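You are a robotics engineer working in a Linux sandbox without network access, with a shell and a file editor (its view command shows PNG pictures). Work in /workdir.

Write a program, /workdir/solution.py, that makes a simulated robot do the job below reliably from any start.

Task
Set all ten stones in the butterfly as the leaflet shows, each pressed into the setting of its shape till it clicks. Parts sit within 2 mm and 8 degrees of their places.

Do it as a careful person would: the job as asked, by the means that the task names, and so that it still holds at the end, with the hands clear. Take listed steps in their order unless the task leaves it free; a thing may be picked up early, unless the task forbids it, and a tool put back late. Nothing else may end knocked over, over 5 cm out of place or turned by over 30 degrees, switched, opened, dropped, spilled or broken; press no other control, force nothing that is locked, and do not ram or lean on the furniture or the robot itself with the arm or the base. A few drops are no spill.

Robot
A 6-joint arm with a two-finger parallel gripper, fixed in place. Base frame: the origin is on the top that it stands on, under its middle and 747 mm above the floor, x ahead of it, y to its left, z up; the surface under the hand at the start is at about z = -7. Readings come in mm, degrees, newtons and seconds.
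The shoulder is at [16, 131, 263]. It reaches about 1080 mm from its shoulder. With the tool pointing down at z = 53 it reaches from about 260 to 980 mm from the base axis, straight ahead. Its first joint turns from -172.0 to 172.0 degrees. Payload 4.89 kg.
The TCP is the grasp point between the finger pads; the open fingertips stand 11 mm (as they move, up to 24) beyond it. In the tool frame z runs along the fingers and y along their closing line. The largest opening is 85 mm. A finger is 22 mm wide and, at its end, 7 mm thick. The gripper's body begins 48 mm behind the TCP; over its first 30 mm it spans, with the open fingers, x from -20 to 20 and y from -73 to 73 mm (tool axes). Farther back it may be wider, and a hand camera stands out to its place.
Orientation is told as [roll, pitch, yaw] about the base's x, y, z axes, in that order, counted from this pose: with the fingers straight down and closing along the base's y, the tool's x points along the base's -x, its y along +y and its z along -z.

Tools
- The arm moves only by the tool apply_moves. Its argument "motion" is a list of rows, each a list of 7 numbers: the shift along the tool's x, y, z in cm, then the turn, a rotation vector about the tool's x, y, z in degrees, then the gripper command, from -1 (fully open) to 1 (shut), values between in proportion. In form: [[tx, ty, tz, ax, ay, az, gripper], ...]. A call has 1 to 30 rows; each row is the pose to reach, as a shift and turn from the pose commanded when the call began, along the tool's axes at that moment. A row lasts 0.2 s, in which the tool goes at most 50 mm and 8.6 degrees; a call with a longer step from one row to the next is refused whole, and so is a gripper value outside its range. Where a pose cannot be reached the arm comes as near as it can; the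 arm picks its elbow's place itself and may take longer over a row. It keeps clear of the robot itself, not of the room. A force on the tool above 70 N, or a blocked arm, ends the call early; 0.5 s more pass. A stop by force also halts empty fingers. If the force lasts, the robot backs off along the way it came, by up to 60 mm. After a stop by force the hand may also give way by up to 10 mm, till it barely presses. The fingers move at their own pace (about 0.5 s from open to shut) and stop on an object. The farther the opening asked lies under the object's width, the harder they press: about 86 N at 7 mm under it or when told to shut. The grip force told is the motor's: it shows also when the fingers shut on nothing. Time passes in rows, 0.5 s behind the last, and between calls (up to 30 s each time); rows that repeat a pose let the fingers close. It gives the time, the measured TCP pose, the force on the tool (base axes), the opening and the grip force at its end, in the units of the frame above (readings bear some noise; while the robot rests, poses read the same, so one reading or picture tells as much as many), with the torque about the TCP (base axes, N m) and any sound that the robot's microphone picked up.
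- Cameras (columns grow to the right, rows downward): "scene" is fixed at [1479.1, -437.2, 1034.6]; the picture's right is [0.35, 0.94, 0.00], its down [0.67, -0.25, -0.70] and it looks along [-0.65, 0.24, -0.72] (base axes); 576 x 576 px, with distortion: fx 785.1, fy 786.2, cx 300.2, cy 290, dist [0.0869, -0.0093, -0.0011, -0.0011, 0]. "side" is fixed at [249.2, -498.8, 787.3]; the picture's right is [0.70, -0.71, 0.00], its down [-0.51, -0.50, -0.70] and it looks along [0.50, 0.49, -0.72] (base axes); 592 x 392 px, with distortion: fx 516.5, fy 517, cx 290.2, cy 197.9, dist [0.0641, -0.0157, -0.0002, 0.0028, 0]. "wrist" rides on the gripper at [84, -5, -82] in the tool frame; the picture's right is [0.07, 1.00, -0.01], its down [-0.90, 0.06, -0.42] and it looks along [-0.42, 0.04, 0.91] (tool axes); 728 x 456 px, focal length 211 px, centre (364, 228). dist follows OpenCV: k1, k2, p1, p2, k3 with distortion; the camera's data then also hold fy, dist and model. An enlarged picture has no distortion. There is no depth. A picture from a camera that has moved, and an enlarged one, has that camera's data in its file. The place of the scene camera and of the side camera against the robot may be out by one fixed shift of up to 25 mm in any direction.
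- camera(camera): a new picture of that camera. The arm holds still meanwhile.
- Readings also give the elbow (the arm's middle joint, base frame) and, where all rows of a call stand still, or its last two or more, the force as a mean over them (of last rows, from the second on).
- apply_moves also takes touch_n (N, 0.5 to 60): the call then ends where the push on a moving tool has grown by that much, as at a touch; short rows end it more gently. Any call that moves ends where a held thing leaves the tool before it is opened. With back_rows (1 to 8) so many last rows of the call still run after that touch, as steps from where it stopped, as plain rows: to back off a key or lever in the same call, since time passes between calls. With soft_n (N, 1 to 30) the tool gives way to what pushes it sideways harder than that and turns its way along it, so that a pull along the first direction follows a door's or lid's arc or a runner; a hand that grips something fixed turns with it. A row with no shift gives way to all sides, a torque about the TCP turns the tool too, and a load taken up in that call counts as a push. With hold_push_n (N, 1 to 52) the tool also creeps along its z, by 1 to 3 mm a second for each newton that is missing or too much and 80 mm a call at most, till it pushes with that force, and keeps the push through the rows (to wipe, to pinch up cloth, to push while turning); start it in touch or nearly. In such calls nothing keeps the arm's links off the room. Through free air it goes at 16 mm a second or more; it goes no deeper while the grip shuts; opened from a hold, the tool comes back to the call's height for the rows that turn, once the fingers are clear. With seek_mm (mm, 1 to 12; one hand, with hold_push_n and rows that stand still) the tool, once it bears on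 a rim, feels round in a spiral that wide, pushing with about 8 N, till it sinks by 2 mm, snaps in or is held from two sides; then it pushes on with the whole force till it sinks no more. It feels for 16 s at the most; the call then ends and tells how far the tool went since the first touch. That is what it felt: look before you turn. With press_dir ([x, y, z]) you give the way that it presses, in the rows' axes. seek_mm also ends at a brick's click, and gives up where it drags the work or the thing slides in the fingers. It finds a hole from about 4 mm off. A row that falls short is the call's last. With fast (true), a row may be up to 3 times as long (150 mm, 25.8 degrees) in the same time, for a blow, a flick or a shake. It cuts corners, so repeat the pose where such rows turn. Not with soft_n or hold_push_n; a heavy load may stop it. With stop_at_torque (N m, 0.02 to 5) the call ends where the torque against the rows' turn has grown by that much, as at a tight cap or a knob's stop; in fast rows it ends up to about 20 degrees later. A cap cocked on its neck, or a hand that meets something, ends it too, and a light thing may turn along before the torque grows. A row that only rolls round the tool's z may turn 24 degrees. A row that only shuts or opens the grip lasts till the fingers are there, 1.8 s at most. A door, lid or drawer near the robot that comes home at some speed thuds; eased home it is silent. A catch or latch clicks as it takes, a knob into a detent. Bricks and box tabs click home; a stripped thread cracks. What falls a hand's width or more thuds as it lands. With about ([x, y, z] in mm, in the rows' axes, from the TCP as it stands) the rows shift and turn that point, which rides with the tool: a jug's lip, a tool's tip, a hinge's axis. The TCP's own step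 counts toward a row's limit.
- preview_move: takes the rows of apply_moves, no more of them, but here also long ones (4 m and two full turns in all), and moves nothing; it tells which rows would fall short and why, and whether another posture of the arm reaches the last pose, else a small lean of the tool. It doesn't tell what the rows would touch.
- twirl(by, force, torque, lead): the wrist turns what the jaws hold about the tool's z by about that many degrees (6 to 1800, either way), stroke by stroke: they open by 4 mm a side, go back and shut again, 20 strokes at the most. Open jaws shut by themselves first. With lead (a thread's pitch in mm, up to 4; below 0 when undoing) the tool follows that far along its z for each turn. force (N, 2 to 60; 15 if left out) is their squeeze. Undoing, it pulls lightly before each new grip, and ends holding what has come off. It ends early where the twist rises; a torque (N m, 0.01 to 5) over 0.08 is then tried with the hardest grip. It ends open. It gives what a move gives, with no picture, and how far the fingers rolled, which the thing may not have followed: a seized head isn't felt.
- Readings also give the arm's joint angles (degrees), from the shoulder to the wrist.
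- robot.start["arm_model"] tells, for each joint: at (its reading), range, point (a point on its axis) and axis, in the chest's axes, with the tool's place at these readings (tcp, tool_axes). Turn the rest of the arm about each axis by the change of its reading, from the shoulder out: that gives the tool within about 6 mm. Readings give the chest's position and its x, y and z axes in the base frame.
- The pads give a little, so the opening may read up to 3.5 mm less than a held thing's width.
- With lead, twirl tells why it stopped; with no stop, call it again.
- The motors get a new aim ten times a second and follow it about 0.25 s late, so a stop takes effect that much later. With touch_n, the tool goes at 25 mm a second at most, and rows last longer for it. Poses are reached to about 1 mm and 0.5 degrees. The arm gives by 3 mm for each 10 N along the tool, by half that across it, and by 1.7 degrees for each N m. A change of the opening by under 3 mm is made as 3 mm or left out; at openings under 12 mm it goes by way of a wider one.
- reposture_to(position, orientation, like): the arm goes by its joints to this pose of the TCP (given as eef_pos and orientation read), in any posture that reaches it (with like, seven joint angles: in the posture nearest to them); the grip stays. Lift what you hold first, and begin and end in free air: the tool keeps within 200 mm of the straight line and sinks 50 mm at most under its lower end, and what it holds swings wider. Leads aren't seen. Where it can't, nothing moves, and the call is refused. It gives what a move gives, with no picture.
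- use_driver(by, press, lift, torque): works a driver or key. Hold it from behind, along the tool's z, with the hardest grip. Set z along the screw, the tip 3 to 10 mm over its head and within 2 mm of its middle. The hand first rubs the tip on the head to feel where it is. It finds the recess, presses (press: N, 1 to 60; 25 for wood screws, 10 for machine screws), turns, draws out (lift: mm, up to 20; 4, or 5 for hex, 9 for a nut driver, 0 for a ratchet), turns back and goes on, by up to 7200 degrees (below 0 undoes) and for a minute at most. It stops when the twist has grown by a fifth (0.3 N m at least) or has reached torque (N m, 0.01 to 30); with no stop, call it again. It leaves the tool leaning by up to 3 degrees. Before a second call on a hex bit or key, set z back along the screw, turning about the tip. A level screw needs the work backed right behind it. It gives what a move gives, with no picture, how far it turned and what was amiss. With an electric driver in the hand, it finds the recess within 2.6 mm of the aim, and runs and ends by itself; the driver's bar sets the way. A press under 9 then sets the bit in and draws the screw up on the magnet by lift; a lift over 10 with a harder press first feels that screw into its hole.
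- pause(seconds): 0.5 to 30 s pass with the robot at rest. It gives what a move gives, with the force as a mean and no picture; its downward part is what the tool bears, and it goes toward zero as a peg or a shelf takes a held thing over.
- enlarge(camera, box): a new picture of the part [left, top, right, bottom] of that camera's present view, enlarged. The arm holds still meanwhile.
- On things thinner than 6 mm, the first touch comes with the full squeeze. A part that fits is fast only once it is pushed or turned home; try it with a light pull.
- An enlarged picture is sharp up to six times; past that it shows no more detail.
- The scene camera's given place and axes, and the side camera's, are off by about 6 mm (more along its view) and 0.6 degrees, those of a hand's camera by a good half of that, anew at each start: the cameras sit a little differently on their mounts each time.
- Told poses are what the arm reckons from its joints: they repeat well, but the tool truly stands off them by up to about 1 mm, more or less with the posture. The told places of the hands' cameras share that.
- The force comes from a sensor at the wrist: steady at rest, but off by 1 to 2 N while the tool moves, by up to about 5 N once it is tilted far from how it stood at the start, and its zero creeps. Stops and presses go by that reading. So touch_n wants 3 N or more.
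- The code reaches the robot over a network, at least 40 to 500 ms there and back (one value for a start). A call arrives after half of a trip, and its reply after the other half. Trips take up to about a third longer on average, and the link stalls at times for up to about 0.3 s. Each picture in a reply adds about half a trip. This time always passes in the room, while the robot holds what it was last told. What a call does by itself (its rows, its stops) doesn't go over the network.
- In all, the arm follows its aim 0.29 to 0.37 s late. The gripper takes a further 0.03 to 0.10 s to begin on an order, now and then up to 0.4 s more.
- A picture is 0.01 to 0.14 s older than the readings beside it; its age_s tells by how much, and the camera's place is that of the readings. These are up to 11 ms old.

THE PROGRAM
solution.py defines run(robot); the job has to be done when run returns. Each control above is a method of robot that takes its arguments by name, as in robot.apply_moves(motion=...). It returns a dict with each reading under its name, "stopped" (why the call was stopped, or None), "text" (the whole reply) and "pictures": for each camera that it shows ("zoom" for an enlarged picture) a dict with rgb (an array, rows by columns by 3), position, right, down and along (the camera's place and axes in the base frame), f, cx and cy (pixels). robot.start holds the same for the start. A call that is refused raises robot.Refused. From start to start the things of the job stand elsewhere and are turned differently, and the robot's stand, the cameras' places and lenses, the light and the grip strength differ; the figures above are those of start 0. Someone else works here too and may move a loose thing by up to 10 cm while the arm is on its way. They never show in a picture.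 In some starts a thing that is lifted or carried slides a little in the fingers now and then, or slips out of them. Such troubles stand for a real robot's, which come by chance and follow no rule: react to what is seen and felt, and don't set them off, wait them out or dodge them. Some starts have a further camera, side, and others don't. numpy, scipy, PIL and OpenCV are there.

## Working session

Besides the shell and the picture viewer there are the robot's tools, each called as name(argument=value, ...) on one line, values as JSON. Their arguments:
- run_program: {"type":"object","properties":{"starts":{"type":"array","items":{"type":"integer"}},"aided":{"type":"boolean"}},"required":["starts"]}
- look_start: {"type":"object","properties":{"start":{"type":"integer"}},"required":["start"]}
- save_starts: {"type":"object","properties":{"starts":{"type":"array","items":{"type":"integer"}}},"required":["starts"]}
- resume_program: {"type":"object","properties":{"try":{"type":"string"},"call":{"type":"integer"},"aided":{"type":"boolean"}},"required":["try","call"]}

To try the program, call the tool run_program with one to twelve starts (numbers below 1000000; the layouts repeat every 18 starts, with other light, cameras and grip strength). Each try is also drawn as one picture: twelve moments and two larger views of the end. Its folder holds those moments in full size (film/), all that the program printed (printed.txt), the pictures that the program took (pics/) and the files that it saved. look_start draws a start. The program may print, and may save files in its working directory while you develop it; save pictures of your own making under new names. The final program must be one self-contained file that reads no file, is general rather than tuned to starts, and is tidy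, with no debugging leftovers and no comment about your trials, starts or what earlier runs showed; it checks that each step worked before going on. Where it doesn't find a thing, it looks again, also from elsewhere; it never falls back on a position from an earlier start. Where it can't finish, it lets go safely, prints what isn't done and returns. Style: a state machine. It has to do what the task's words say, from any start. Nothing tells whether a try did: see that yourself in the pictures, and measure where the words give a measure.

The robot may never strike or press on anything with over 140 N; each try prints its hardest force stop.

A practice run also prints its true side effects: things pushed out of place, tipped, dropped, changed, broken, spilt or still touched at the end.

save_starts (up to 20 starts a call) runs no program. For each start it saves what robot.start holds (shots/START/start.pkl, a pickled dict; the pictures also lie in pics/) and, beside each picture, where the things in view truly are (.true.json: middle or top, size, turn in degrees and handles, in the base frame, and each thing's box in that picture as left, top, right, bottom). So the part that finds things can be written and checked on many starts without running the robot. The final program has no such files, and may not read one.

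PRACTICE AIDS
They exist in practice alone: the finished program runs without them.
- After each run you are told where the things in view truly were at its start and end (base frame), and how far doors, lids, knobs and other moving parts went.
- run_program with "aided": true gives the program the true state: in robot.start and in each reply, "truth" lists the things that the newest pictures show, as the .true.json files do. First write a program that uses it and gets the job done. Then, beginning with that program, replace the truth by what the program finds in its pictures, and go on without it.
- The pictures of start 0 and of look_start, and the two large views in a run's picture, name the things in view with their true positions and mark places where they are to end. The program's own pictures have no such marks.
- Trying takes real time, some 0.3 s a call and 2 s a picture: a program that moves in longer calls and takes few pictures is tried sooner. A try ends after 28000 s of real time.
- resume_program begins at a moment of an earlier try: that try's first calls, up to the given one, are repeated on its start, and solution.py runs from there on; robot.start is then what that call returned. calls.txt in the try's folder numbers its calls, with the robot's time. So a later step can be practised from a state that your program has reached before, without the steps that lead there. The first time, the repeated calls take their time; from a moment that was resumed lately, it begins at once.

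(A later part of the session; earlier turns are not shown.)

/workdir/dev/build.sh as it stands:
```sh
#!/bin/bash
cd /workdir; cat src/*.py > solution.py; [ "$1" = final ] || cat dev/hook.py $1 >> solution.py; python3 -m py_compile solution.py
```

```bash
cd /workdir && sed -n 520,1050p solution.py
```

```text
def fit_stone(views, guesses, freedoms, weight=lambda stone: 1):
    """The stone that fits the pictures' edges best, going on from these guesses, and how
    much its edges stand out from their surroundings: 0 for not at all, 1 at the most.

    Each row of freedoms is a shift and a turn that the stone may make, in any amount.
    The weight of a fit tells how likely it is on other grounds.
    """
    def contrast(stone):
        edges = [edge_steps(*picture, stone) for picture in pictures]
        return sum(np.sqrt(steps).mean(1) @ lengths / (lengths.sum() + 1e-9)
                   for steps, lengths in edges)

    def judged(stone):
        total = length = 1e-9
        for picture in pictures:
            (on, lengths), (left, _), (right, _) = (edge_steps(*picture, stone, aside)
                                                    for aside in (0, -4, 4))
            beside = (left + right) / 2
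            total += ((on - beside) / (on + beside + 0.02)).mean(1) @ lengths
            length += lengths.sum()
        return max(total, 0) * weight(stone), stone, total / length

    for softness in (0.5, 0.25, 0.12):
        gaps = [max(softness * view.detail(guesses[0].place), 0.9) for view in views]
        pictures = [(view, blur(np.log(view.rgb + 20), gap), gap) for view, gap in zip(views, gaps)]
        fits = []
        for guess in guesses:
            amounts, _ = climb(lambda x: contrast(guess.moved(x @ freedoms)),
                               np.zeros(len(freedoms)), np.full(len(freedoms), softness))
            fits.append(judged(guess.moved(amounts @ freedoms)))
        fits.sort(key=lambda fit: -fit[0])
        guesses = [fit[1] for fit in fits[:max(3, len(fits) * 2 // 3)]]
    return fits[0][1:]


ANYHOW = np.diag([1, 1, 1, 5, 5, 5.0])
ON_A_TOP = ANYHOW[[0, 1, 5]]


def ways_to_lie(cut):
    """Sets of tilts and twists, each with the number of guesses that it is worth: on a flank,
    on a facet of the crown, upside down, and leaning anyhow."""
    depths = [((cut.outline - cut.outline.mean(0)) @ spin(side)[:2, 0]).max() for side in cut.sides]
    slopes = np.degrees(np.arctan2(2 * (STONE_TOP - GIRDLE), depths))
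    return [([(90, -side) for side in cut.sides], 6),
            (list(zip(180 - slopes, -cut.sides)), 3),
            ([(180, 0)], 2),
            (list(product(range(0, 180, 15), np.arange(0, cut.period, 15))), 12)]


def silhouette_misfit(views, blobs, points):
    """By how much these corners of a stone stand out beyond its blobs, all the way round."""
    directions = polygon(24, 1, 1).T
    return np.concatenate([(view.shadow(points, blob.place[2]) @ directions).max(-2)
                           - (blob.hull @ directions).max(0)
                           for view, blob in zip(views, blobs)], axis=-1)


def silhouette_matches(views, blobs, scale):
    """The poses of a stone, lying anyhow, that best give its blobs in several views."""
    cut, misfit = blobs[0].cut, partial(silhouette_misfit, views, blobs)
    eyes = np.array([view.place for view in views])
    rays = unit(np.array([blob.place for blob in blobs]) - eyes)
    square = np.eye(3) - rays[:, :, None] * rays[:, None, :]
    middle = np.linalg.solve(square.sum(0), np.einsum("vij,vj->i", square, eyes))
    corners = Stone(cut, np.zeros(3), np.eye(3), scale).rings().reshape(-1, 3)
    slopes = misfit(middle + np.eye(3)[:, None]) - misfit(middle[None])
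    matches = []
    for ways, count in ways_to_lie(cut):
        attitudes = Rotation.from_euler("ZYZ", [
            (heading, *way) for way in ways for heading in range(0, 360, count)],
            degrees=True).as_matrix()
        places = middle - attitudes @ corners.mean(0)
        errors = misfit(places[:, None] + corners @ attitudes.transpose(0, 2, 1))
        shifts = errors @ np.linalg.pinv(slopes)
        order = np.argsort((errors - shifts @ slopes).std(1))
        same = np.array([spin(twist) for twist in np.arange(0, 360, cut.period)])
        for _ in range(count):
            for k in order[:1]:
                matches.append(Stone(cut, places[k] - shifts[k], attitudes[k], scale))
                nearness = np.einsum("nij,mij->nm", attitudes[order], attitudes[k] @ same).max(1)
                order = order[nearness < 1 + 2 * np.cos(np.radians(28))]
    return matches


def fit_anyhow(views, blobs, upright, floors):
    """As fit_stone, for a stone that may lie in any way; a blob is None where none was seen."""
    eye = views[0].place
    outlined = list(zip(*(pair for pair in zip(views, blobs) if pair[1] is not None)))

    def weight(stone):
        astray = max(abs(stone.lowest - np.clip(stone.lowest, *floors)) - 1.2, 0)
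        misfit = silhouette_misfit(*outlined, stone.corners()).std()
        return np.exp(-astray / 2) / (misfit + 0.15) ** 1.5

    matches = silhouette_matches(*outlined, upright.scale) if len(outlined[0]) > 1 else []
    guesses = [match.resting(np.clip(match.lowest, *floors), eye) for match in matches]
    for floor in np.arange(floors[0], floors[1] + 1, 2.0):
        raised = upright.resting(floor, eye)
        starts = [raised.moved(np.array(amounts) @ ON_A_TOP)
                  for amounts in product((-1.5, 1.5), (-1.5, 1.5), (0,))]
        guesses.append(fit_stone(views[:1], [raised] + starts, ON_A_TOP)[0])
    return fit_stone(views, guesses, ANYHOW, weight)


# ---------------------------------------------------------------- seeing what stands in the way

def texture(view):
    """The picture's fine pattern, whatever its exposure."""
    light = np.log(view.rgb + 25)
    return blur(light, 0.9) - blur(light, 3.0)


def level_map(view, z):
    """The homography from a level plane to the picture."""
    lens = np.array([[view.focal[0], 0, view.middle[0]], [0, view.focal[1], view.middle[1]],
                     [0, 0, 1]])
    return lens @ view.axes.T @ np.column_stack([[1, 0, 0], [0, 1, 0], z * UP - view.place])


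def raised_points(views, table):
    """Points that stand over the table, by stereo between the first view and the others."""
    first, size = views[0], tuple(views[0].size.tolist())
    patterns = [texture(view) for view in views]
    nearness, drop = np.arange(0.01, 3.2, 0.03), first.place[2] - table
    costs = []
    for z in first.place[2] - drop / nearness:
        to_plane = np.linalg.inv(level_map(first, z))
        misfit = sum(cv2.absdiff(patterns[0], cv2.warpPerspective(
            pattern, level_map(view, z) @ to_plane, size,
            flags=cv2.INTER_LINEAR | cv2.WARP_INVERSE_MAP))
            for view, pattern in zip(views[1:], patterns[1:]))
        costs.append(cv2.blur(misfit, (9, 9))[1::3, 1::3].sum(-1) / (len(views) - 1))
    costs = np.array(costs)
    best, least = costs[1:-1].argmin(0) + 1, costs[1:-1].min(0)
    rival = np.where(np.abs(np.arange(len(costs))[:, None, None] - best) > 3, costs, np.inf).min(0)
    rows, columns = np.nonzero((least < 0.75 * rival) & (rival - least > 0.015))
    best = best[rows, columns]
    before, at, after = (costs[best + k, rows, columns] for k in (-1, 0, 1))
    between = np.clip((before - after) / (2 * (np.maximum(before, after) - at) + 1e-9), -1, 1)
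    rays = np.column_stack([(np.column_stack([columns, rows]) * 3 + 1 - first.middle) / first.focal,
                            np.ones(len(rows))]) @ first.axes.T
    points = first.place - rays * (drop / (nearness[best] + 0.03 * between) / rays[:, 2])[:, None]
    points = points[points[:, 2] > table + 10]
    return points[KDTree(points).query_ball_point(points, 12.0, return_length=True) >= 8]


def thinned(points, cell=5.0):
    """The highest point in each cell of a level grid."""
    points = points[np.argsort(-points[:, 2])]
    return points[np.unique(np.round(points[:, :2] / cell), axis=0, return_index=True)[1]]


# ---------------------------------------------------------------- the hand

FINGERS_DOWN = np.diag([-1.0, 1.0, -1.0])
OPEN, SHUT = 85.0, 0.0
NARROWEST = 9.0                     # fingers that shut closer hold no stone
WRIST_SWING = 170.0                 # of the last joint, either way
PIVOT = np.array([60.0, 0.0, 0.0])  # the first joint's axis
WRIST_OFFSET = 133.0                # of the tool from the arm's plane
WRIST_LENGTH = 242.0                # from the last joint but one to the TCP
FREE_AIR = 310.0                    # over all that stands on the bench
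BOW, GIVE = 0.12, 0.3               # mm by which the tool yields, outward and up, to a newton
LIGHT, FIRM = 5.0, 52.0             # N: a touch, and the most that the hand can hold a push at


class Trouble(Exception):
    """A step did not come out as it should."""


def finger_length(opening):
    """How far the fingertips stand beyond the TCP; they swing on parallel links."""
    return np.sqrt(57.5 ** 2 - (opening / 2 - 5.5) ** 2) - 33.2


def hand_axes(yaw, lean=0.0):
    """A lean is a turn about the fingers' closing line; above zero, it raises the camera."""
    return spin(yaw) @ FINGERS_DOWN @ turn([0, lean, 0])


def hand_gaps(points, opening):
    """How far points, in the tool's frame, are from the hand and all that is behind it."""
    half = opening / 2
    parts = np.array([                  # x from and to, half the width, height over the tips
        (-11, 11, half + 7, 0), (-11, 11, half + 13.5, 5), (-20, 20, half + 31, 44),
        (-20, 20, half / 2 + 51, 58), (-20, 20, 70, 72), (-40, 40, 40, 80), (-58, 0, 18, 88),
        (0, 108, 25, 95)])
    x, y, z = (points[..., k, None] for k in range(3))
    outside = np.array([np.maximum(parts[:, 0] - x, x - parts[:, 1]), np.abs(y) - parts[:, 2],
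                        parts[:, 3] - finger_length(opening) + z])
    return (np.linalg.norm(np.maximum(outside, 0), axis=0) + np.minimum(outside.max(0), 0)).min(-1)


def clearance(points, place, axes, opening):
    """The least gap between the hand and these points."""
    local = (points - place) @ axes
    local = local[(np.hypot(local[:, 0], local[:, 1]) < 160) & (local[:, 2] < 70)]
    return hand_gaps(local, opening).min(initial=45.0)


def easy_yaw(place):
    """The yaw at which the last joint is in the middle of its range."""
    sideways = np.degrees(np.arcsin(WRIST_OFFSET / max(apart(place, PIVOT), 200.0)))
    return bearing(place - PIVOT) - sideways


def wrist_yaws(place, yaw, period):
    """The yaws, whole periods away from this one, that the wrist can take at a place."""
    easy = easy_yaw(place)
    swings = wrap(yaw - easy + np.arange(0, 360, period))
    return easy + swings[np.abs(swings) < WRIST_SWING]


def within_reach(place, spare):
    """The nearest place that the arm reaches with the fingers down, and length to spare.

    Swung to its left, the arm cannot lean back without meeting the robot's body.
    """
    swing = min(bearing(place - PIVOT), 128.0)
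    shortest = 284.0 + max(place[2] - 40, 0) * np.interp(swing, (40, 55, 90, 130),
                                                         (0, 0.3, 0.37, 0.73))
    longest = np.hypot(np.sqrt(817.0 ** 2 - (place[2] - 21.0) ** 2) + 100.0, WRIST_OFFSET)
    radius = np.clip(apart(place, PIVOT), shortest + spare, longest - spare)
    return PIVOT + spin(swing) @ [radius, 0, place[2]]


def overreach(place, axes):
    """How far a pose is beyond the arm's reach; a lean moves the wrist in or out."""
    upright = place - WRIST_LENGTH * (axes[:, 2] + UP)
    return apart(within_reach(upright, 0), upright)


class Hand:
    """Moves the tool in the base frame and takes the wrist camera's pictures."""

    def __init__(self, robot):
        self.robot = robot
        self.reading = robot.start
        self.opening = float(robot.start["gripper_width"])
        self.aim, self.aim_axes = self.place, self.axes
        self.clicks = 0
        self.mount = np.zeros(6)
        self.lens = View(robot.start["pictures"]["wrist"])
        self.eye = (self.lens.place - self.place) @ self.axes
        self.eye_axes = self.axes.T @ self.lens.axes

    @property
    def place(self):
        return np.array(self.reading["eef_pos"], float)

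    @property
    def axes(self):
        angles = Rotation.from_euler("xyz", self.reading["orientation"], degrees=True)
        return angles.as_matrix() @ FINGERS_DOWN

    @property
    def yaw(self):
        """Counted on through half turns, as the wrist's joints have it."""
        joints = self.reading["joint angles"]
        rough = joints[0] - joints[-1]
        return rough + wrap(bearing(self.aim_axes[:, 1]) - 90 - rough)

    @property
    def lean(self):
        return np.degrees(np.arcsin(self.aim_axes[2, 0]))

    @property
    def width(self):
        return self.reading["gripper_width"]

    @property
    def is_holding(self):
        return self.width > NARROWEST and self.reading["gripper_force"] > 6

    def note(self, reading):
        self.reading = reading
        heard = [line for line in reading["text"].splitlines() if line.startswith("heard")]
        self.clicks += any("snap" in line or "click" in line for line in heard)

    def send(self, poses, **options):
        """Runs rows through these poses, and keeps track of the pose that is commanded."""
        grip = float(np.clip(1 - 2 * self.opening / OPEN, -1, 1))
        rows = [[*((place - self.aim) @ self.aim_axes / 10).tolist(),
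                 *turn_vector(self.aim_axes.T @ axes).tolist(), grip] for place, axes in poses]
        self.note(self.robot.apply_moves(motion=rows, **options))
        place, axes = poses[-1]
        miss, twist = self.place - place, turn_vector(self.axes @ axes.T)
        arrived = (not self.reading["stopped"] and "hold_push_n" not in options
                   and np.linalg.norm(miss) < 4 and np.linalg.norm(twist) < 1.5)
        trust = 0.35 if arrived else 1.0
        self.aim, self.aim_axes = place + trust * miss, turn(trust * twist) @ axes
        return arrived

    def move(self, place, yaw=None, lean=0.0, pace=45.0, touch=None):
        """Goes straight to a pose, by pace mm a row; tells whether it got there."""
        start = np.r_[self.aim, self.yaw, turn_vector(hand_axes(self.yaw).T @ self.aim_axes)]
        way = (np.r_[place, start[3:]] if yaw is None else np.r_[place, yaw, 0, lean, 0]) - start
        count = int(max(np.linalg.norm(way[:3]) / pace,
                        (abs(way[3]) + np.linalg.norm(way[4:])) / 7.0)) + 1
        stops = start + way * np.arange(1, count + 1)[:, None] / count
        options = {} if touch is None else {"touch_n": touch}
        return all(self.send([(s[:3], hand_axes(s[3]) @ turn(s[4:])) for s in part], **options)
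                   for part in np.array_split(stops, -(-count // 28)))

    def go(self, *pose, **how):
        """As move, where falling short would matter."""
        if not self.move(*pose, **how):
            if self.reading["stopped"] or min(pose[0][2], self.aim[2]) < FREE_AIR:
                raise Trouble(self.reading["stopped"] or "the hand fell short")

    def grip(self, opening):
        self.opening = opening
        self.send([(self.aim, self.aim_axes)] * 2)

    def pinch(self, width):
        """Closes gently, step by step, on a thing of about this width."""
        wide = self.opening
        for opening in np.arange(width - 1.5, NARROWEST, -3.2):
            self.grip(opening)
            if np.linalg.norm(self.reading["wrist_force"]) > 20:
                break
            if self.is_holding:
                return
        self.grip(wide)
        raise Trouble("the fingers get no hold of the stone")

    def pick(self):
        """Lifts what is pinched, little by little, with the fingers following if it turns."""
        for _ in range(8):
            if self.reading["gripper_force"] < 25 and self.opening > NARROWEST + 3.2:
                self.grip(self.opening - 3.2)
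            self.move(self.aim + 2 * UP)
            if np.linalg.norm(self.reading["wrist_force"]) > 15:
                return False
        return self.is_holding

    def push(self, force, **options):
        """Pushes down with this force, drawing the hand in by as much as the arm bows out."""
        more = max(force, LIGHT) - max(self.reading["wrist_force"][2], LIGHT)
        inward = -BOW * more * spin(easy_yaw(self.aim))[:, 0]
        if force > FIRM:
            self.move(self.aim + 1.2 * (inward - GIVE * more * UP), pace=0.9, touch=more)
        else:
            self.send([(self.aim + inward * min(row / 2, 1), self.aim_axes) for row in range(1, 8)],
                      hold_push_n=force, **options)

    def settle(self):
        self.note(self.robot.pause(seconds=0.5))

    def look(self, point, span):
        """An enlarged picture from the wrist, about span mm high, round a point."""
        place, axes, width = self.place, self.axes, self.width
        local = ((point - place) @ axes - self.eye) @ self.eye_axes
        detail = self.lens.focal[0] / max(local[2], 1.0)
        half = self.lens.size / 2 * np.clip(span * detail / self.lens.size[1], 1 / 6, 0.9)
        pixel = np.clip(self.lens.middle + detail * local[:2], half, self.lens.size - half)
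        box = np.round(np.r_[pixel - half, pixel + half]).astype(int).tolist()

        def hidden(points):
            rays = (points - place) @ axes - self.eye
            shares = np.clip((self.eye[0] - np.array([[11], [-11]]))
                             / np.maximum(-rays[:, 0], 1), 0, 1)
            return (hand_gaps(self.eye + rays * shares[..., None], width) < 5).any(0)

        picture = self.robot.enlarge(camera="wrist", box=box)["pictures"]["zoom"]
        return View(picture, self.mount, hidden)

    def eye_over(self, point, yaw, z, spare=10.0):
        """The TCP's place, at height z, that puts the camera over a point."""
        return within_reach(at_height(point - hand_axes(yaw) @ self.eye, z), spare)


# ---------------------------------------------------------------- ways to take a stone

GRIP_HEIGHT = 5.2           # of the fingertips on a stone: under its girdle, over a setting's rim
SLANT = 25.0                # the lean for a stone that lies upside down or is hard to reach
LEANS = (-SLANT, 58.0)      # how far the hand can lean with its fingertips on a top


@dataclass(frozen=True, eq=False)
class Grip:
    place: np.ndarray
    yaw: float
    lean: float
    width: float            # of the stone between the fingers
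    play: float             # by which they open wider than that
    plain: bool             # the stone can be set with this grip
    cost: float             # grows as the grip holds worse

    @property
    def axes(self):
        return hand_axes(self.yaw, self.lean)


def held_by(stone, place, axes):
    """A stone in the frame of a tool that has this pose."""
    return replace(stone, place=(stone.place - place) @ axes, axes=axes.T @ stone.axes)


def carried(held, place, axes):
    """Where a stone is that a tool with this pose holds so."""
    return replace(held, place=place + axes @ held.place, axes=axes @ held.axes)


def righting_lean(crown):
    """The lean that best rights a stone whose crown points so in the tool's frame, and the
    tilt that is left."""
    leans = np.linspace(*LEANS, 40)
    rise = np.sin(np.radians(leans)) * crown[0] - np.cos(np.radians(leans)) * crown[2]
    return leans[rise.argmax()], np.degrees(np.arccos(min(rise.max(), 1)))


def grips(stone):
    """All ways in which the fingers can close on a stone, however it lies."""
    corners, crown = stone.rings().reshape(-1, 3), stone.axes[:, 2]
    sweep = np.arange(0, 180, 7.5)
    closings = (bearing(crown) + sweep if 30 < stone.tilt < 160
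                else stone.yaw + np.unique(np.r_[sweep, stone.cut.sides % 180].round()))
    leans = (-SLANT,) if stone.tilt > 110 else (0.0, -SLANT, SLANT)
    for closing, lean in product(closings, leans):
        across, along = spin(closing).T[:2]
        spans = corners @ across
        pads = [softmax(side * spans / 0.15) @ corners for side in (1, -1)]
        height = GRIP_HEIGHT * stone.scale
        if stone.tilt > 30:
            height = np.clip(min(pad[2] for pad in pads) - 4 - stone.lowest, 1.8, height)
        tips = stone.lowest + max(height, 1.8 + 0.2 * abs(lean))
        width, middle = np.ptp(spans), at_height(np.mean(pads, axis=0), tips)
        skew = abs((pads[0] - pads[1]) @ along) / width
        excess = min(width - stone.cut.width * stone.scale, 1)
        plain = stone.tilt < 4 and skew < 0.06 and excess < 1 and not lean
        for yaw in wrist_yaws(middle, closing - 90, 180):
            axes = hand_axes(yaw, lean)
            tcp = middle - finger_length(width) * axes[:, 2]
            cost = (4 * skew + 0.2 * excess + 0.6 * (not plain) + overreach(tcp, axes)
                    + righting_lean(crown @ axes)[1] / 25)
            if lean:
                cost += np.ptp(corners @ along) / 5 if stone.tilt > 110 else 1.8
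            for shift, play in product((0, -3.5, 3.5, -7, 7), (9, 4.5)):
                yield Grip(tcp - spin(yaw) @ [shift, 0, 0], yaw, lean, width, play, plain,
                           cost + ((shift - lean / 5) / 12) ** 2 + (9 - play) / 20)


# ---------------------------------------------------------------- the job

HIGH = 350.0                # the TCP's height for looking round
CRUISE = 64.0               # over the table: a held stone passes over those that are set
RELEASE = 6.0               # by which the fingers open to let go
SHARP = 0.2                 # edges that stand out less are not those of the stone
SUNK = 2.8                  # a stone that is less high over its home is inside the rim
KIT_SIZES = np.linspace(0.88, 1.12, 7)
TRIES = 10                  # for one stone
MOST_STATES = 500
BARE_SPOTS = ((0, -63), (-88, -8), (88, -8))    # on the plaque's board

# Where the camera looks from: ahead of the plaque's middle, to its left, and the wrist's swing.
STATIONS = ((130, -60, 90), (-180, -60, 90), (-180, 20, -90), (130, 20, -90))
MORE_STATIONS = ((0, 0, 0), (250, 60, 0), (0, -200, 0), (-250, -180, 0), (-300, 80, 0))


class Job:
    """The state machine. Each state does one step, checks it, and gives the next state."""

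    def __init__(self, robot):
        self.robot, self.hand = robot, Hand(robot)
        self.todo = [(cut, seat) for cut, seats in STEPS for seat in seats]
        self.done = []
        self.plaque = self.table = self.light = None
        self.room = np.zeros((0, 3))    # points on the things that stand round the work
        self.blobs = []                 # the loose stones
        self.stone = None               # the one to be set, where it lies
        self.held = None                # the one in the fingers, in the tool's frame
        self.tried = []                 # the grips taken on it so far
        self.doubts = []                # places at which a stone did not show clearly
        self.setbacks = 0

    def run(self):
        state = self.find_plaque
        for _ in range(MOST_STATES):
            try:
                state = state()
            except (Trouble, ValueError, self.robot.Refused) as trouble:
                print(f"Setback: {trouble}")
                self.setbacks += 1
                state = self.recover
            if state is None or self.setbacks >= TRIES:
                break
        for cut, seat in self.todo:
            print(f"Not done: the {cut.name} stone at {seat} on the plaque.")
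        self.withdraw()

    # ------------------------------------------------------------ getting about

    def travel(self, place, yaw, lean=0.0, pace=45.0):
        """Goes to a pose by the lowest way that keeps the hand clear of the room."""
        hand = self.hand
        floor = HIGH if self.table is None else self.table + CRUISE
        lowest = min(max(floor, min(hand.aim[2], place[2])), HIGH)
        begin, end = np.r_[hand.aim, hand.yaw, hand.lean], np.r_[place, yaw, lean]

        def is_clear(a, b):
            count = int(np.linalg.norm(b - a) / 10) + 2
            return all(clearance(self.room, pose[:3], hand_axes(*pose[3:]), 35) > 14
                       for pose in np.linspace(a, b, count))

        def way_up(pose, z):
            """To this height, and from a lean to where the fingers can point straight down."""
            above = at_height(pose, max(pose[2], z))
            if abs(pose[4]) < 5:
                return [np.r_[within_reach(above, 0), pose[3], 0]]
            return [np.r_[above, pose[3:]], np.r_[within_reach(above, 20), pose[3], 0]]

        def routes():
            for z in np.r_[np.arange(lowest, HIGH, 20), HIGH]:
                up, down = way_up(begin, z), way_up(end, z)[::-1]
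                a, b = up[-1], down[0]
                for between in ([], [np.r_[b[:3], a[3:]]], [np.r_[a[:3], b[3:]]]):
                    yield up + between + down

        for route in routes():
            if all(map(is_clear, route, route[1:])):
                break
        for pose in route + [end]:
            if np.abs(pose - np.r_[hand.aim, hand.yaw, hand.lean]).max() > 1:
                hand.go(pose[:3], *pose[3:], pace=pace)

    def lift(self):
        """Goes straight up, clear of the plaque."""
```

```bash
cd /workdir && sed -n 1050,1548p solution.py
```

```text
        """Goes straight up, clear of the plaque."""
        hand = self.hand
        hand.move(at_height(hand.aim, max(hand.aim[2], self.table + CRUISE)), pace=15)

    def let_go(self):
        self.hand.grip(self.hand.width + RELEASE)
        self.held = None
        self.lift()

    def at_home(self, cut, seat):
        """A stone as it is to sit in a setting."""
        return Stone(cut, self.plaque.point(seat, GOLD_TOP + GIRDLE), spin(self.plaque.yaw),
                     self.plaque.scale)

    def cramping(self, point):
        """A cost for the hand's poses at a point, which grows as things stand closer to it."""
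        tall = self.room[:, 2] > self.table + 25
        low = [self.room[~tall], self.plaque.relief()]
        low += [traced(ring) for step in self.done for ring in self.at_home(*step).rings()[:2]]
        low += [at_height(traced(blob.hull), blob.place[2] + 3) for blob in self.blobs]
        tall, low = (points[np.hypot(*(points - point)[:, :2].T) < radius]
                     for points, radius in ((self.room[tall], 400), (np.vstack(low), 110)))

        def cost(place, axes, opening):
            return (3 * np.exp(-clearance(tall, place, axes, opening) / 8)
                    + 2 * np.exp(-clearance(low, place, axes, opening) / 1.5))
        return cost

    def look_down(self, point, span, height, aside=0.0, veer=0.0):
        """A picture of a point from above, with the TCP at least this far over the table."""
        hand = self.hand
        yaws = sorted(wrist_yaws(point, hand.yaw, 30), key=lambda yaw: abs(yaw - hand.yaw - veer))
        poses = [(hand.eye_over(point - spin(yaw) @ [aside, 0, 0], yaw, z), yaw)
                 for z in np.r_[np.arange(self.table + height, HIGH, 60), HIGH] for yaw in yaws]
        for place, yaw in poses:
            if (abs(yaw - easy_yaw(place)) < WRIST_SWING
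                    and apart(place + hand_axes(yaw) @ hand.eye, point) < aside + 40
                    and clearance(self.room, place, hand_axes(yaw), 35) > 25):
                break
        else:
            yaw = easy_yaw(point)
            place = hand.eye_over(point, yaw, HIGH)
        self.travel(place, yaw)
        hand.settle()
        return hand.look(point, span)

    # ------------------------------------------------------------ keeping track

    def doubts_at(self, place):
        return sum(apart(place, other) < 12 for other in self.doubts)

    def check_sharpness(self, stone, sharpness, complaint):
        """A stone that has shown poorly in several looks is in the end taken as it shows."""
        if sharpness < SHARP * (1 - self.doubts_at(stone.place) / 6):
            self.doubts.append(stone.place)
            raise Trouble(f"the {stone.cut.name} stone {complaint}")

    def follow_plaque(self, view):
        """Updates the plaque's pose from a picture; tells whether it was found there."""
        plaque, share = fit_plaque([view], self.plaque, (3, 1.5, 1.0))
        if share < 0.7:
            plaque, _ = spot_plaque(view, self.plaque.place, 280, 3, self.plaque.scale)
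            plaque, share = fit_plaque([view], plaque, (9, 5, 2.5, 1.5, 1.0))
        found = share >= 0.7 and abs(plaque.table - self.table) < 3
        if found:
            self.plaque = plaque
        return found

    def check_plaque(self):
        """Looks at the plaque from where the hand is or, failing that, from above."""
        self.hand.settle()
        below = at_height(self.hand.place + self.hand.axes @ [35, 0, 0], self.plaque.place[2])
        if not (self.follow_plaque(self.hand.look(below, 170))
                or self.follow_plaque(self.look_down(self.plaque.place, 460, 220, 60))):
            raise Trouble("the plaque is out of sight")

    def loose_blobs(self, view, centre, reach, step, cuts=CUTS):
        """The blobs in a picture, but for the stones that are set."""
        plaque, found, known = self.plaque, [], [self.at_home(*step) for step in self.done]
        for on_plaque, height in ((False, GIRDLE), (True, GOLD_TOP + GIRDLE)):
            level = at_height(centre, self.table + height * plaque.scale)
            found += [blob for blob in find_blobs(view, level, reach, step, self.light,
                                                  plaque.scale, cuts, known)
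                      if (plaque.beyond(blob.place) < 0) == on_plaque and blob.merit > 0.2
                      and not any(apart(stone.place, blob.place) < 11
                                  for stone in known if stone.cut.resembles(blob.cut))]
        return found

    def same_blob(self, view, blob):
        """A blob as a close picture shows it, if it does."""
        return min(merged(self.loose_blobs(view, blob.place, 36, 0.25, [blob.cut])), default=None,
                   key=lambda other: apart(other.place, blob.place))

    def in_fingers(self):
        """Where the held stone is now."""
        if not self.hand.is_holding:
            raise Trouble("the stone has left the fingers")
        return carried(self.held, self.hand.place, self.hand.axes)

    def check_held(self):
        """Looks at how the stone sits in the fingers; tells how far it has slid in them."""
        hand, stone = self.hand, self.in_fingers()
        view = hand.look(stone.place, 58)
        across = hand.axes[:, 1]
        along = unit(np.cross(stone.place - view.place, across))
        freedoms = np.array([[*along, 0, 0, 0], [*across, 0, 0, 0], ON_A_TOP[2]])
        guesses = [stone.moved(freedoms[0] * shift) for shift in (0, -1.5, 1.5, -3, 3)]
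        guesses += [replace(stone, place=hand.place + spin(twist) @ (stone.place - hand.place),
                            axes=spin(twist) @ stone.axes)
                    for twist in (-24, -12, 12, 24) if abs(twist) < stone.cut.period / 10]
        seen, sharpness = fit_stone([view], guesses, freedoms)
        if sharpness < SHARP:
            return np.inf
        self.held = held_by(seen, hand.place, hand.axes)
        return abs((seen.place - stone.place) @ along)

    def seat_poses(self, held):
        """The hand's poses that put a stone, held so, home in its setting."""
        home = self.at_home(*self.todo[0])
        yaw = home.yaw - bearing(FINGERS_DOWN @ held.axes[:, 0])
        return [(home.place - hand_axes(yaw) @ held.place, yaw)
                for yaw in wrist_yaws(home.place, yaw, home.cut.period)]

    def seat_cost(self, cramping, place, yaw, from_yaw):
        """At a setting, the hand wants room, and its camera the plaque in view."""
        eye = place + hand_axes(yaw) @ self.hand.eye
        opening = self.todo[0][0].width * self.plaque.scale + RELEASE
        return (cramping(place, hand_axes(yaw), opening) + abs(yaw - from_yaw) / 3000
                + apart(eye, self.plaque.place) / 1500)

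    # ------------------------------------------------------------ states: getting to know the bench

    def find_plaque(self):
        hand = self.hand
        hand.go(within_reach(at_height(hand.aim, HIGH), 10))
        hints = [spot_plaque(View(self.robot.camera(camera=name)["pictures"][name]),
                             10 * UP, 1050, 6) for name in self.robot.start["pictures"]]
        places = [plaque.place for plaque, _ in sorted(hints, key=lambda hint: -hint[1])]
        places += [PIVOT + spin(easy_yaw(hand.place) + swing) @ [550, 0, 10]
                   for swing in (0, -35, 35, -70)]
        for place in places:
            for _ in range(2):
                yaw = easy_yaw(place)
                self.travel(hand.eye_over(place - spin(yaw) @ [50, 0, 0], yaw, HIGH), yaw)
                hand.settle()
                view = hand.look(place, 460)
                plaque, match = spot_plaque(view, place, 330, 3)
                plaque, share = fit_plaque([view], plaque, (10, 6, 3, 1.5))
                if match > 0.45 and share > 0.8 and apart(plaque.place, place) < 70:
                    self.plaque, self.light = plaque, light_colour(view, plaque)
                    return self.calibrate
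                if match < 0.45:
                    break
                place = at_height(plaque.place, place[2])
        raise Trouble("the plaque is not to be seen")

    def calibrate(self):
        """Finds the kit's size and the camera's mount, from views all round the plaque."""
        hand, plaque, views = self.hand, self.plaque, []
        easy = easy_yaw(plaque.place)
        hand.opening = SHUT
        for ahead, z, swing in ((60, 300, 0), (-100, 260, 0), (0, 220, -110), (0, 120, -110),
                                (0, 120, 0), (0, 120, 110), (0, 220, 110)):
            hand.go(at_height(plaque.place + spin(easy) @ [ahead, 0, 0], z), easy + swing)
            hand.settle()
            views.append(hand.look(plaque.place, 250))
            fit = partial(fit_plaque, views, reaches=(10, 5, 2.5, 1.5), calibrate=True)
            if len(views) == 2:
                plaque = max((plaque.resized(size, views[0].place) for size in KIT_SIZES),
                             key=lambda guess: fit(guess)[1])
            plaque, _ = fit(plaque)
            if fit_plaque(views[-1:], plaque, (1.5,))[1] < 0.6:
                raise Trouble("the plaque is not where it was")
        self.plaque, share = fit_plaque(views, plaque, (5, 2.5, 1.2, 1.0), calibrate=True)
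        if share < 0.75:
            raise Trouble("the views of the plaque disagree")
        hand.mount = views[0].mount
        return self.feel_height

    def feel_height(self):
        """Touches the plaque, to tie the heights that the camera sees to the fingertips."""
        hand, plaque = self.hand, self.plaque
        yaw = min(wrist_yaws(plaque.place, plaque.yaw - 90, 30),
                  key=lambda yaw: abs(wrap(yaw - plaque.yaw + 90)))
        spot = plaque.point(BARE_SPOTS[0], BOARD_TOP) + finger_length(SHUT) * UP
        hand.go(hand.aim, yaw)
        hand.go(spot + 55 * UP)
        if hand.move(spot - 30 * UP, pace=2.0, touch=4):
            raise Trouble("the fingers met nothing")
        hand.go(hand.aim + 3 * UP)
        hand.move(hand.aim - 6 * UP, pace=0.4, touch=4)
        hand.settle()
        board = hand.place[2] - finger_length(SHUT)
        hand.go(hand.aim + 40 * UP)
        hand.settle()
        seen, share = fit_plaque([hand.look(plaque.place, 200)], plaque, (3, 1.5, 1.0))
        if share < 0.7 or apart(seen.place, plaque.place) > 4:
            raise Trouble("the plaque is not where it was")
        rise = board - seen.point(BARE_SPOTS[0], BOARD_TOP)[2]
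        hand.mount = hand.mount + np.r_[rise * (hand.axes @ hand.eye_axes)[2], 0, 0, 0]
        self.plaque = replace(seen, place=seen.place + rise * UP)
        self.table = self.plaque.table
        return self.survey

    def survey(self):
        """Maps the loose stones and the things that stand round them."""
        hand, middle = self.hand, self.plaque.place
        frame = spin(bearing(middle - PIVOT))
        sightings, room = [], []
        for number, (ahead, left, swing) in enumerate(STATIONS + MORE_STATIONS, 1):
            spot = middle + frame @ [ahead, left, 0]
            yaw = easy_yaw(spot) + swing
            centre, views = hand.eye_over(spot, yaw, HIGH, spare=50), []
            for offset in [(0, 0), *polygon(4, 40, 40)]:
                self.travel(centre + frame @ at_height(offset, 0), yaw)
                hand.settle()
                views.append(hand.look(at_height(hand.place + hand.axes @ hand.eye, 0), 560))
            room.append(raised_points(views, self.table))
            tall = room[-1][room[-1][:, 2] > self.table + 25]
            tall = tall[self.plaque.beyond(tall) > 10]
            for view in views:
                covered = KDTree(view.project(tall))
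                sightings += [blob for blob in self.loose_blobs(view, view.place, 400, 1.0)
                              if len(covered.query_ball_point(view.project(blob.place), 6)) < 3]
            self.blobs = [blob for blob in merged(sightings) if blob.merit > 1]
            wanted = Counter(cut for cut, _ in self.todo)
            if number >= len(STATIONS) and not wanted - Counter(b.cut for b in self.blobs):
                break
        points = np.vstack(room)
        other = self.plaque.beyond(points) > 12
        for blob in self.blobs:
            other &= ((KDTree(blob.hull).query(points[:, :2])[0] > 14)
                      | (points[:, 2] > self.table + 25))
        self.room = thinned(points[other])
        return self.locate

    # ------------------------------------------------------------ states: setting one stone

    def likeliest_blob(self, cut):
        """Takes a stone of this cut from the map: first the one just handled, or one on the
        plaque; for want of any, a surplus one of a like colour."""
        surplus = Counter(blob.cut for blob in self.blobs) - Counter(cut for cut, _ in self.todo)
        blobs = [blob for blob in self.blobs
                 if blob.cut is cut or blob.cut in surplus and blob.cut.resembles(cut)]
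        if not blobs:
            raise Trouble(f"no {cut.name} stone is to be seen")
        blob = min(blobs, key=lambda blob: (
            blob.merit < np.inf, self.doubts_at(blob.place), blob.cut is not cut, blob.merit < 3,
            self.plaque.beyond(blob.place) > 0))
        self.blobs.remove(blob)
        return replace(blob, cut=cut)

    def locate(self):
        """Looks closely at a stone of the cut that comes next."""
        hand, plaque, cut = self.hand, self.plaque, self.todo[0][0]
        blob = self.likeliest_blob(cut)
        hand.opening = SHUT
        view = self.look_down(blob.place, 75, 110, 35, veer=60 * self.doubts_at(blob.place) % 210)
        place, blob = blob.place, self.same_blob(view, blob)
        if blob is None:
            self.doubts.append(place)
            raise Trouble(f"the {cut.name} stone is not where it was")
        guess = upright_match(blob, plaque.scale)
        guesses = [guess.moved(ON_A_TOP[2] * twist) for twist in (0, -1.5, 1.5)]
        self.stone, sharpness = fit_stone([view], guesses, ON_A_TOP)
        if sharpness > 2 * SHARP and plaque.beyond(blob.place) > 5:
            return self.grasp
        return partial(self.study, view, blob)

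    def study(self, view, blob):
        """Finds out from more views how a stone lies that may be tipped or raised."""
        hand, plaque, sightings = self.hand, self.plaque, [(view, blob)]
        for offset in ((45, 45), (45, -45), (-60, 0)):
            spot = blob.place + spin(hand.yaw) @ at_height(offset, 0)
            place = hand.eye_over(spot, hand.yaw, hand.aim[2])
            while clearance(self.room, place, hand.axes, 35) < 25 and place[2] < HIGH:
                place = hand.eye_over(spot, hand.yaw, place[2] + 40)
            yaws = wrist_yaws(place, hand.yaw, 10)
            self.travel(place, yaws[np.abs(yaws - hand.yaw).argmin()])
            hand.settle()
            view = hand.look(blob.place, 85)
            sightings.append((view, self.same_blob(view, blob)))
        stone, sharpness = fit_anyhow(*zip(*sightings), self.stone, plaque.floors(blob.place))
        self.check_sharpness(stone, sharpness, "does not show how it lies")
        self.stone = stone if stone.tilt > 3.5 else replace(stone, axes=spin(stone.yaw))
        for step in self.todo:
            home = self.at_home(*step)
            if (home.cut is stone.cut and apart(home.place, stone.place) < 2 and stone.tilt < 8
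                    and stone.place[2] - home.place[2] < SUNK):
                self.todo.sort(key=lambda other: other is not step)
                return self.press_top
        return self.grasp

    def choose_grip(self):
        """The grip that holds best, has room here and at the setting, and has not failed."""
        hand, stone = self.hand, self.stone
        here, there = self.cramping(stone.place), self.cramping(self.at_home(*self.todo[0]).place)
        choices = sorted(grips(stone), key=lambda grip: grip.cost)
        seating = {grip: min([9.0] + [self.seat_cost(there, *pose, grip.yaw) for pose in
                                      self.seat_poses(held_by(stone, grip.place, grip.axes))])
                   for grip in choices if grip.plain}
        easiest = min(seating.values(), default=0.0)
        best = (np.inf, None)
        for grip in choices:
            if grip.cost > best[0]:
                break
            cost = (grip.cost + here(grip.place, grip.axes, grip.width + grip.play)
                    + min(seating.get(grip, easiest) - easiest, 1) + abs(grip.yaw - hand.yaw) / 5000
                    + sum(0.7 for other in self.tried
                          if apart(other.place, grip.place) < 9 and abs(other.yaw - grip.yaw) < 12))
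            if cost < best[0]:
                best = (cost, grip)
        return best[1]

    def grasp(self):
        hand, stone, grip = self.hand, self.stone, self.choose_grip()
        self.tried.append(grip)
        seen, place, hand.opening = stone, grip.place, grip.width + grip.play
        upright = stone.tilt < 30
        self.travel(place + 35 * UP, grip.yaw, grip.lean)
        for height in (18, 0):
            hand.move(place + height * UP, grip.yaw, grip.lean, pace=4, touch=5)
            hand.settle()
            if np.linalg.norm(hand.place - place - height * UP) > (2.5 if upright else 3.5):
                raise Trouble("the fingers do not get down to the stone")
            if upright:
                seen, sharpness = fit_stone([hand.look(stone.place, 58)], [stone], ON_A_TOP)
                self.check_sharpness(stone, sharpness * (apart(seen.place, stone.place) < 3),
                                     "is not where it was")
                place = grip.place + seen.place - stone.place
        if abs(hand.place[2] - place[2]) > 0.5:
            hand.go(place + UP)
            hand.move(place, touch=5)
        hand.pinch(grip.width)
        plain = grip.plain and abs(hand.width - grip.width) < 1.5
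        if plain:
            hand.grip(SHUT)
        self.held = held_by(seen, hand.place, hand.axes)
        if not (hand.move(hand.aim + 9 * UP, pace=3, touch=10) if plain else hand.pick()):
            self.let_go()
            raise Trouble(f"the {stone.cut.name} stone does not come up")
        if not plain and abs(hand.width - grip.width) < 1:
            hand.grip(SHUT)
        return self.carry if plain and self.check_held() < 3 else self.put_down

    def carry(self):
        """Takes the stone to above its setting."""
        hand, before = self.hand, self.plaque
        poses = self.seat_poses(self.held)
        if not poses:
            return self.put_down
        there = self.cramping(poses[0][0])
        place, yaw = min(poses, key=lambda pose: self.seat_cost(there, *pose, hand.yaw))
        self.travel(at_height(place, self.table + CRUISE), yaw, pace=20)
        self.check_plaque()
        moved = apart(before.place, self.plaque.place) + abs(wrap(before.yaw - self.plaque.yaw))
        return self.carry if moved > 4 or apart(hand.place, place) > 4 else self.align

    def align(self):
        """Brings the stone just over the rim of its setting."""
        hand = self.hand
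        hover = (RIM_TOP - GOLD_TOP + 2.5) * UP
        for _ in range(4):
            if self.check_held() > 1:
                return self.put_down
            place, yaw = min(self.seat_poses(self.held), key=lambda pose: abs(pose[1] - hand.yaw),
                             default=(hand.place, np.inf))
            if apart(place, hand.place) > 10 or abs(yaw - hand.yaw) > 15:
                return self.carry
            if (apart(place, hand.place) < 0.55 and hand.place[2] < place[2] + 10
                    and abs(yaw - hand.yaw) < 1.5 + 100 / self.held.cut.period):
                break
            hand.go(place + hover + UP * (hand.aim[2] < place[2] + hover[2] + 0.5), yaw,
                    pace=4, touch=5)
            self.check_plaque()
        return self.press

    def press(self):
        """Lowers the stone into its setting, presses as hard as the grip allows, and lets go."""
        hand, clicks, home = self.hand, self.hand.clicks, self.at_home(*self.todo[0])

        def is_inside():
            return self.in_fingers().place[2] - home.place[2] < SUNK

        hand.push(LIGHT)
        for force, options in ((9, {}), (20, {"seek_mm": 3})):
            if hand.clicks == clicks and not is_inside():
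                hand.push(force, **options)
        for force in (13, 22):
            if hand.clicks == clicks and is_inside():
                hand.push(force)
        hand.push(1)
        if hand.clicks == clicks and not is_inside():
            raise Trouble("the stone stays on the rim")
        self.let_go()
        return self.tick_off if hand.clicks > clicks else self.press_top

    def press_top(self):
        """Presses with shut fingers on a stone that sits in its setting, till it clicks."""
        hand, clicks, home = self.hand, self.hand.clicks, self.at_home(*self.todo[0])
        top = home.rings()[0].mean(0) + finger_length(SHUT) * UP
        there = self.cramping(top)
        yaw = min(wrist_yaws(top, hand.yaw, 30),
                  key=lambda yaw: there(top, hand_axes(yaw), SHUT) + abs(yaw - hand.yaw) / 300)
        self.travel(at_height(top, self.table + CRUISE), yaw)
        hand.grip(SHUT)
        self.check_plaque()
        if apart(self.at_home(*self.todo[0]).place, home.place) > 2 or apart(hand.place, top) > 2:
            return self.press_top
        hand.move(top + 4 * UP, pace=3, touch=5)
        hand.push(LIGHT)
        if not -2 < hand.place[2] - top[2] < SUNK + 0.7:
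            raise Trouble("the stone is not in its setting")
        for force in (22, 32, 42, FIRM, FIRM + 10):
            if hand.clicks == clicks:
                hand.push(force)
        hand.push(1)
        if hand.clicks == clicks and hand.place[2] - top[2] > 0.6 + 0.2 * self.setbacks:
            raise Trouble("the stone did not click home")
        self.lift()
        return self.tick_off

    def tick_off(self):
        self.done.append(self.todo.pop(0))
        self.setbacks, self.tried = 0, []
        return self.locate if self.todo else self.inspect

    def inspect(self):
        """Checks from above that each setting holds its stone."""
        unseen = self.done
        for height, aside in ((130, 40), (200, 110), (300, 0)):
            view = self.look_down(self.plaque.place, 300, height, aside)
            self.follow_plaque(view)
            middle = self.plaque.point((0, 0), GOLD_TOP + GIRDLE)
            blobs = find_blobs(view, middle, 125, 0.5, self.light, self.plaque.scale)
            unseen = [(cut, seat) for cut, seat in unseen
                      if not any(blob.cut is cut and apart(blob.place, self.plaque.point(seat)) < 6
                                 for blob in blobs)]
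            if not unseen:
                return None
        self.todo, self.done = unseen, [step for step in self.done if step not in unseen]
        raise Trouble("a setting looks empty")

    # ------------------------------------------------------------ states: when things go wrong

    def put_down(self):
        """Stands the held stone on a bare spot of the board, turning it towards upright."""
        hand, held = self.hand, self.held
        lean = righting_lean(held.axes[:, 2])[0]
        lean *= abs(lean) > 10
        bare = min(BARE_SPOTS, key=lambda spot: any(
            apart(self.plaque.point(spot), blob.place) < 35 for blob in self.blobs))
        spot = self.plaque.point(bare, BOARD_TOP)
        tips = [(x, 0, finger_length(hand.width)) for x in (-11, 11)]
        depth = -(np.vstack([held.corners(), tips]) @ hand_axes(0, lean)[2]).min()
        there, wanted = self.cramping(spot), easy_yaw(spot) - 80 if lean > 25 else hand.yaw

        def place_at(yaw):
            return at_height(spot - hand_axes(yaw, lean) @ held.place, spot[2] + depth)

        yaw = min(wrist_yaws(spot, wanted, 15), key=lambda yaw: abs(yaw - wanted) / 100 + there(
            place_at(yaw) + 4 * UP, hand_axes(yaw, lean), hand.width + RELEASE))
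        place = place_at(yaw)
        self.travel(at_height(place, self.table + CRUISE), yaw, pace=20)
        self.check_plaque()
        if apart(self.plaque.point(bare), spot) > 4 or apart(hand.place, place) > 4:
            return self.put_down
        hand.go(hand.aim, yaw, lean)
        if hand.move(place + 4 * UP, pace=4, touch=4):
            hand.move(place - 6 * UP, pace=1, touch=4)
        stone = carried(held, hand.place, hand.axes)
        self.let_go()
        self.blobs.insert(0, Blob(stone.cut, stone.place, stone.rings()[1, :, :2], np.inf))
        self.setbacks += 0.5
        return self.locate

    def recover(self):
        """Gets the hand clear, and goes on from what it finds."""
        if self.table is None:
            return self.find_plaque
        self.lift()
        self.hand.grip(SHUT)
        self.check_plaque()
        if self.held is not None and self.hand.is_holding:
            return self.put_down
        self.held = None
        return self.survey

    def withdraw(self):
        """Sets down what is still held, and takes the hand clear."""
        hand = self.hand
        if self.held is not None and hand.is_holding:
            hand.move(at_height(hand.aim, self.table), pace=4, touch=4)
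            hand.grip(hand.width + RELEASE)
        hand.move(at_height(hand.aim, max(hand.aim[2], 200)))


def run(robot):
    Job(robot).run()
```

```bash
cd /workdir && dev/build.sh final && awk 'length>100' solution.py | wc -l && python3 -c "import ast;ast.parse(open('solution.py').read());print('ok')" && (python3 -m pyflakes solution.py 2>&1 | head) ; grep -n -i "truth\|open(\|debug\|start [0-9]" solution.py | head; md5sum solution.py; ls; ls runs 2>/dev/null | tail -5
```

```text
0
ok
python3.13: No module named pyflakes
935abdcc4cf2a9c188237bd7bea7fad3  solution.py
__pycache__
dev
pics
runs
shots
solution.py
src
start0
036_start220
037_start111
037_start113
037_start117
037_start118
```

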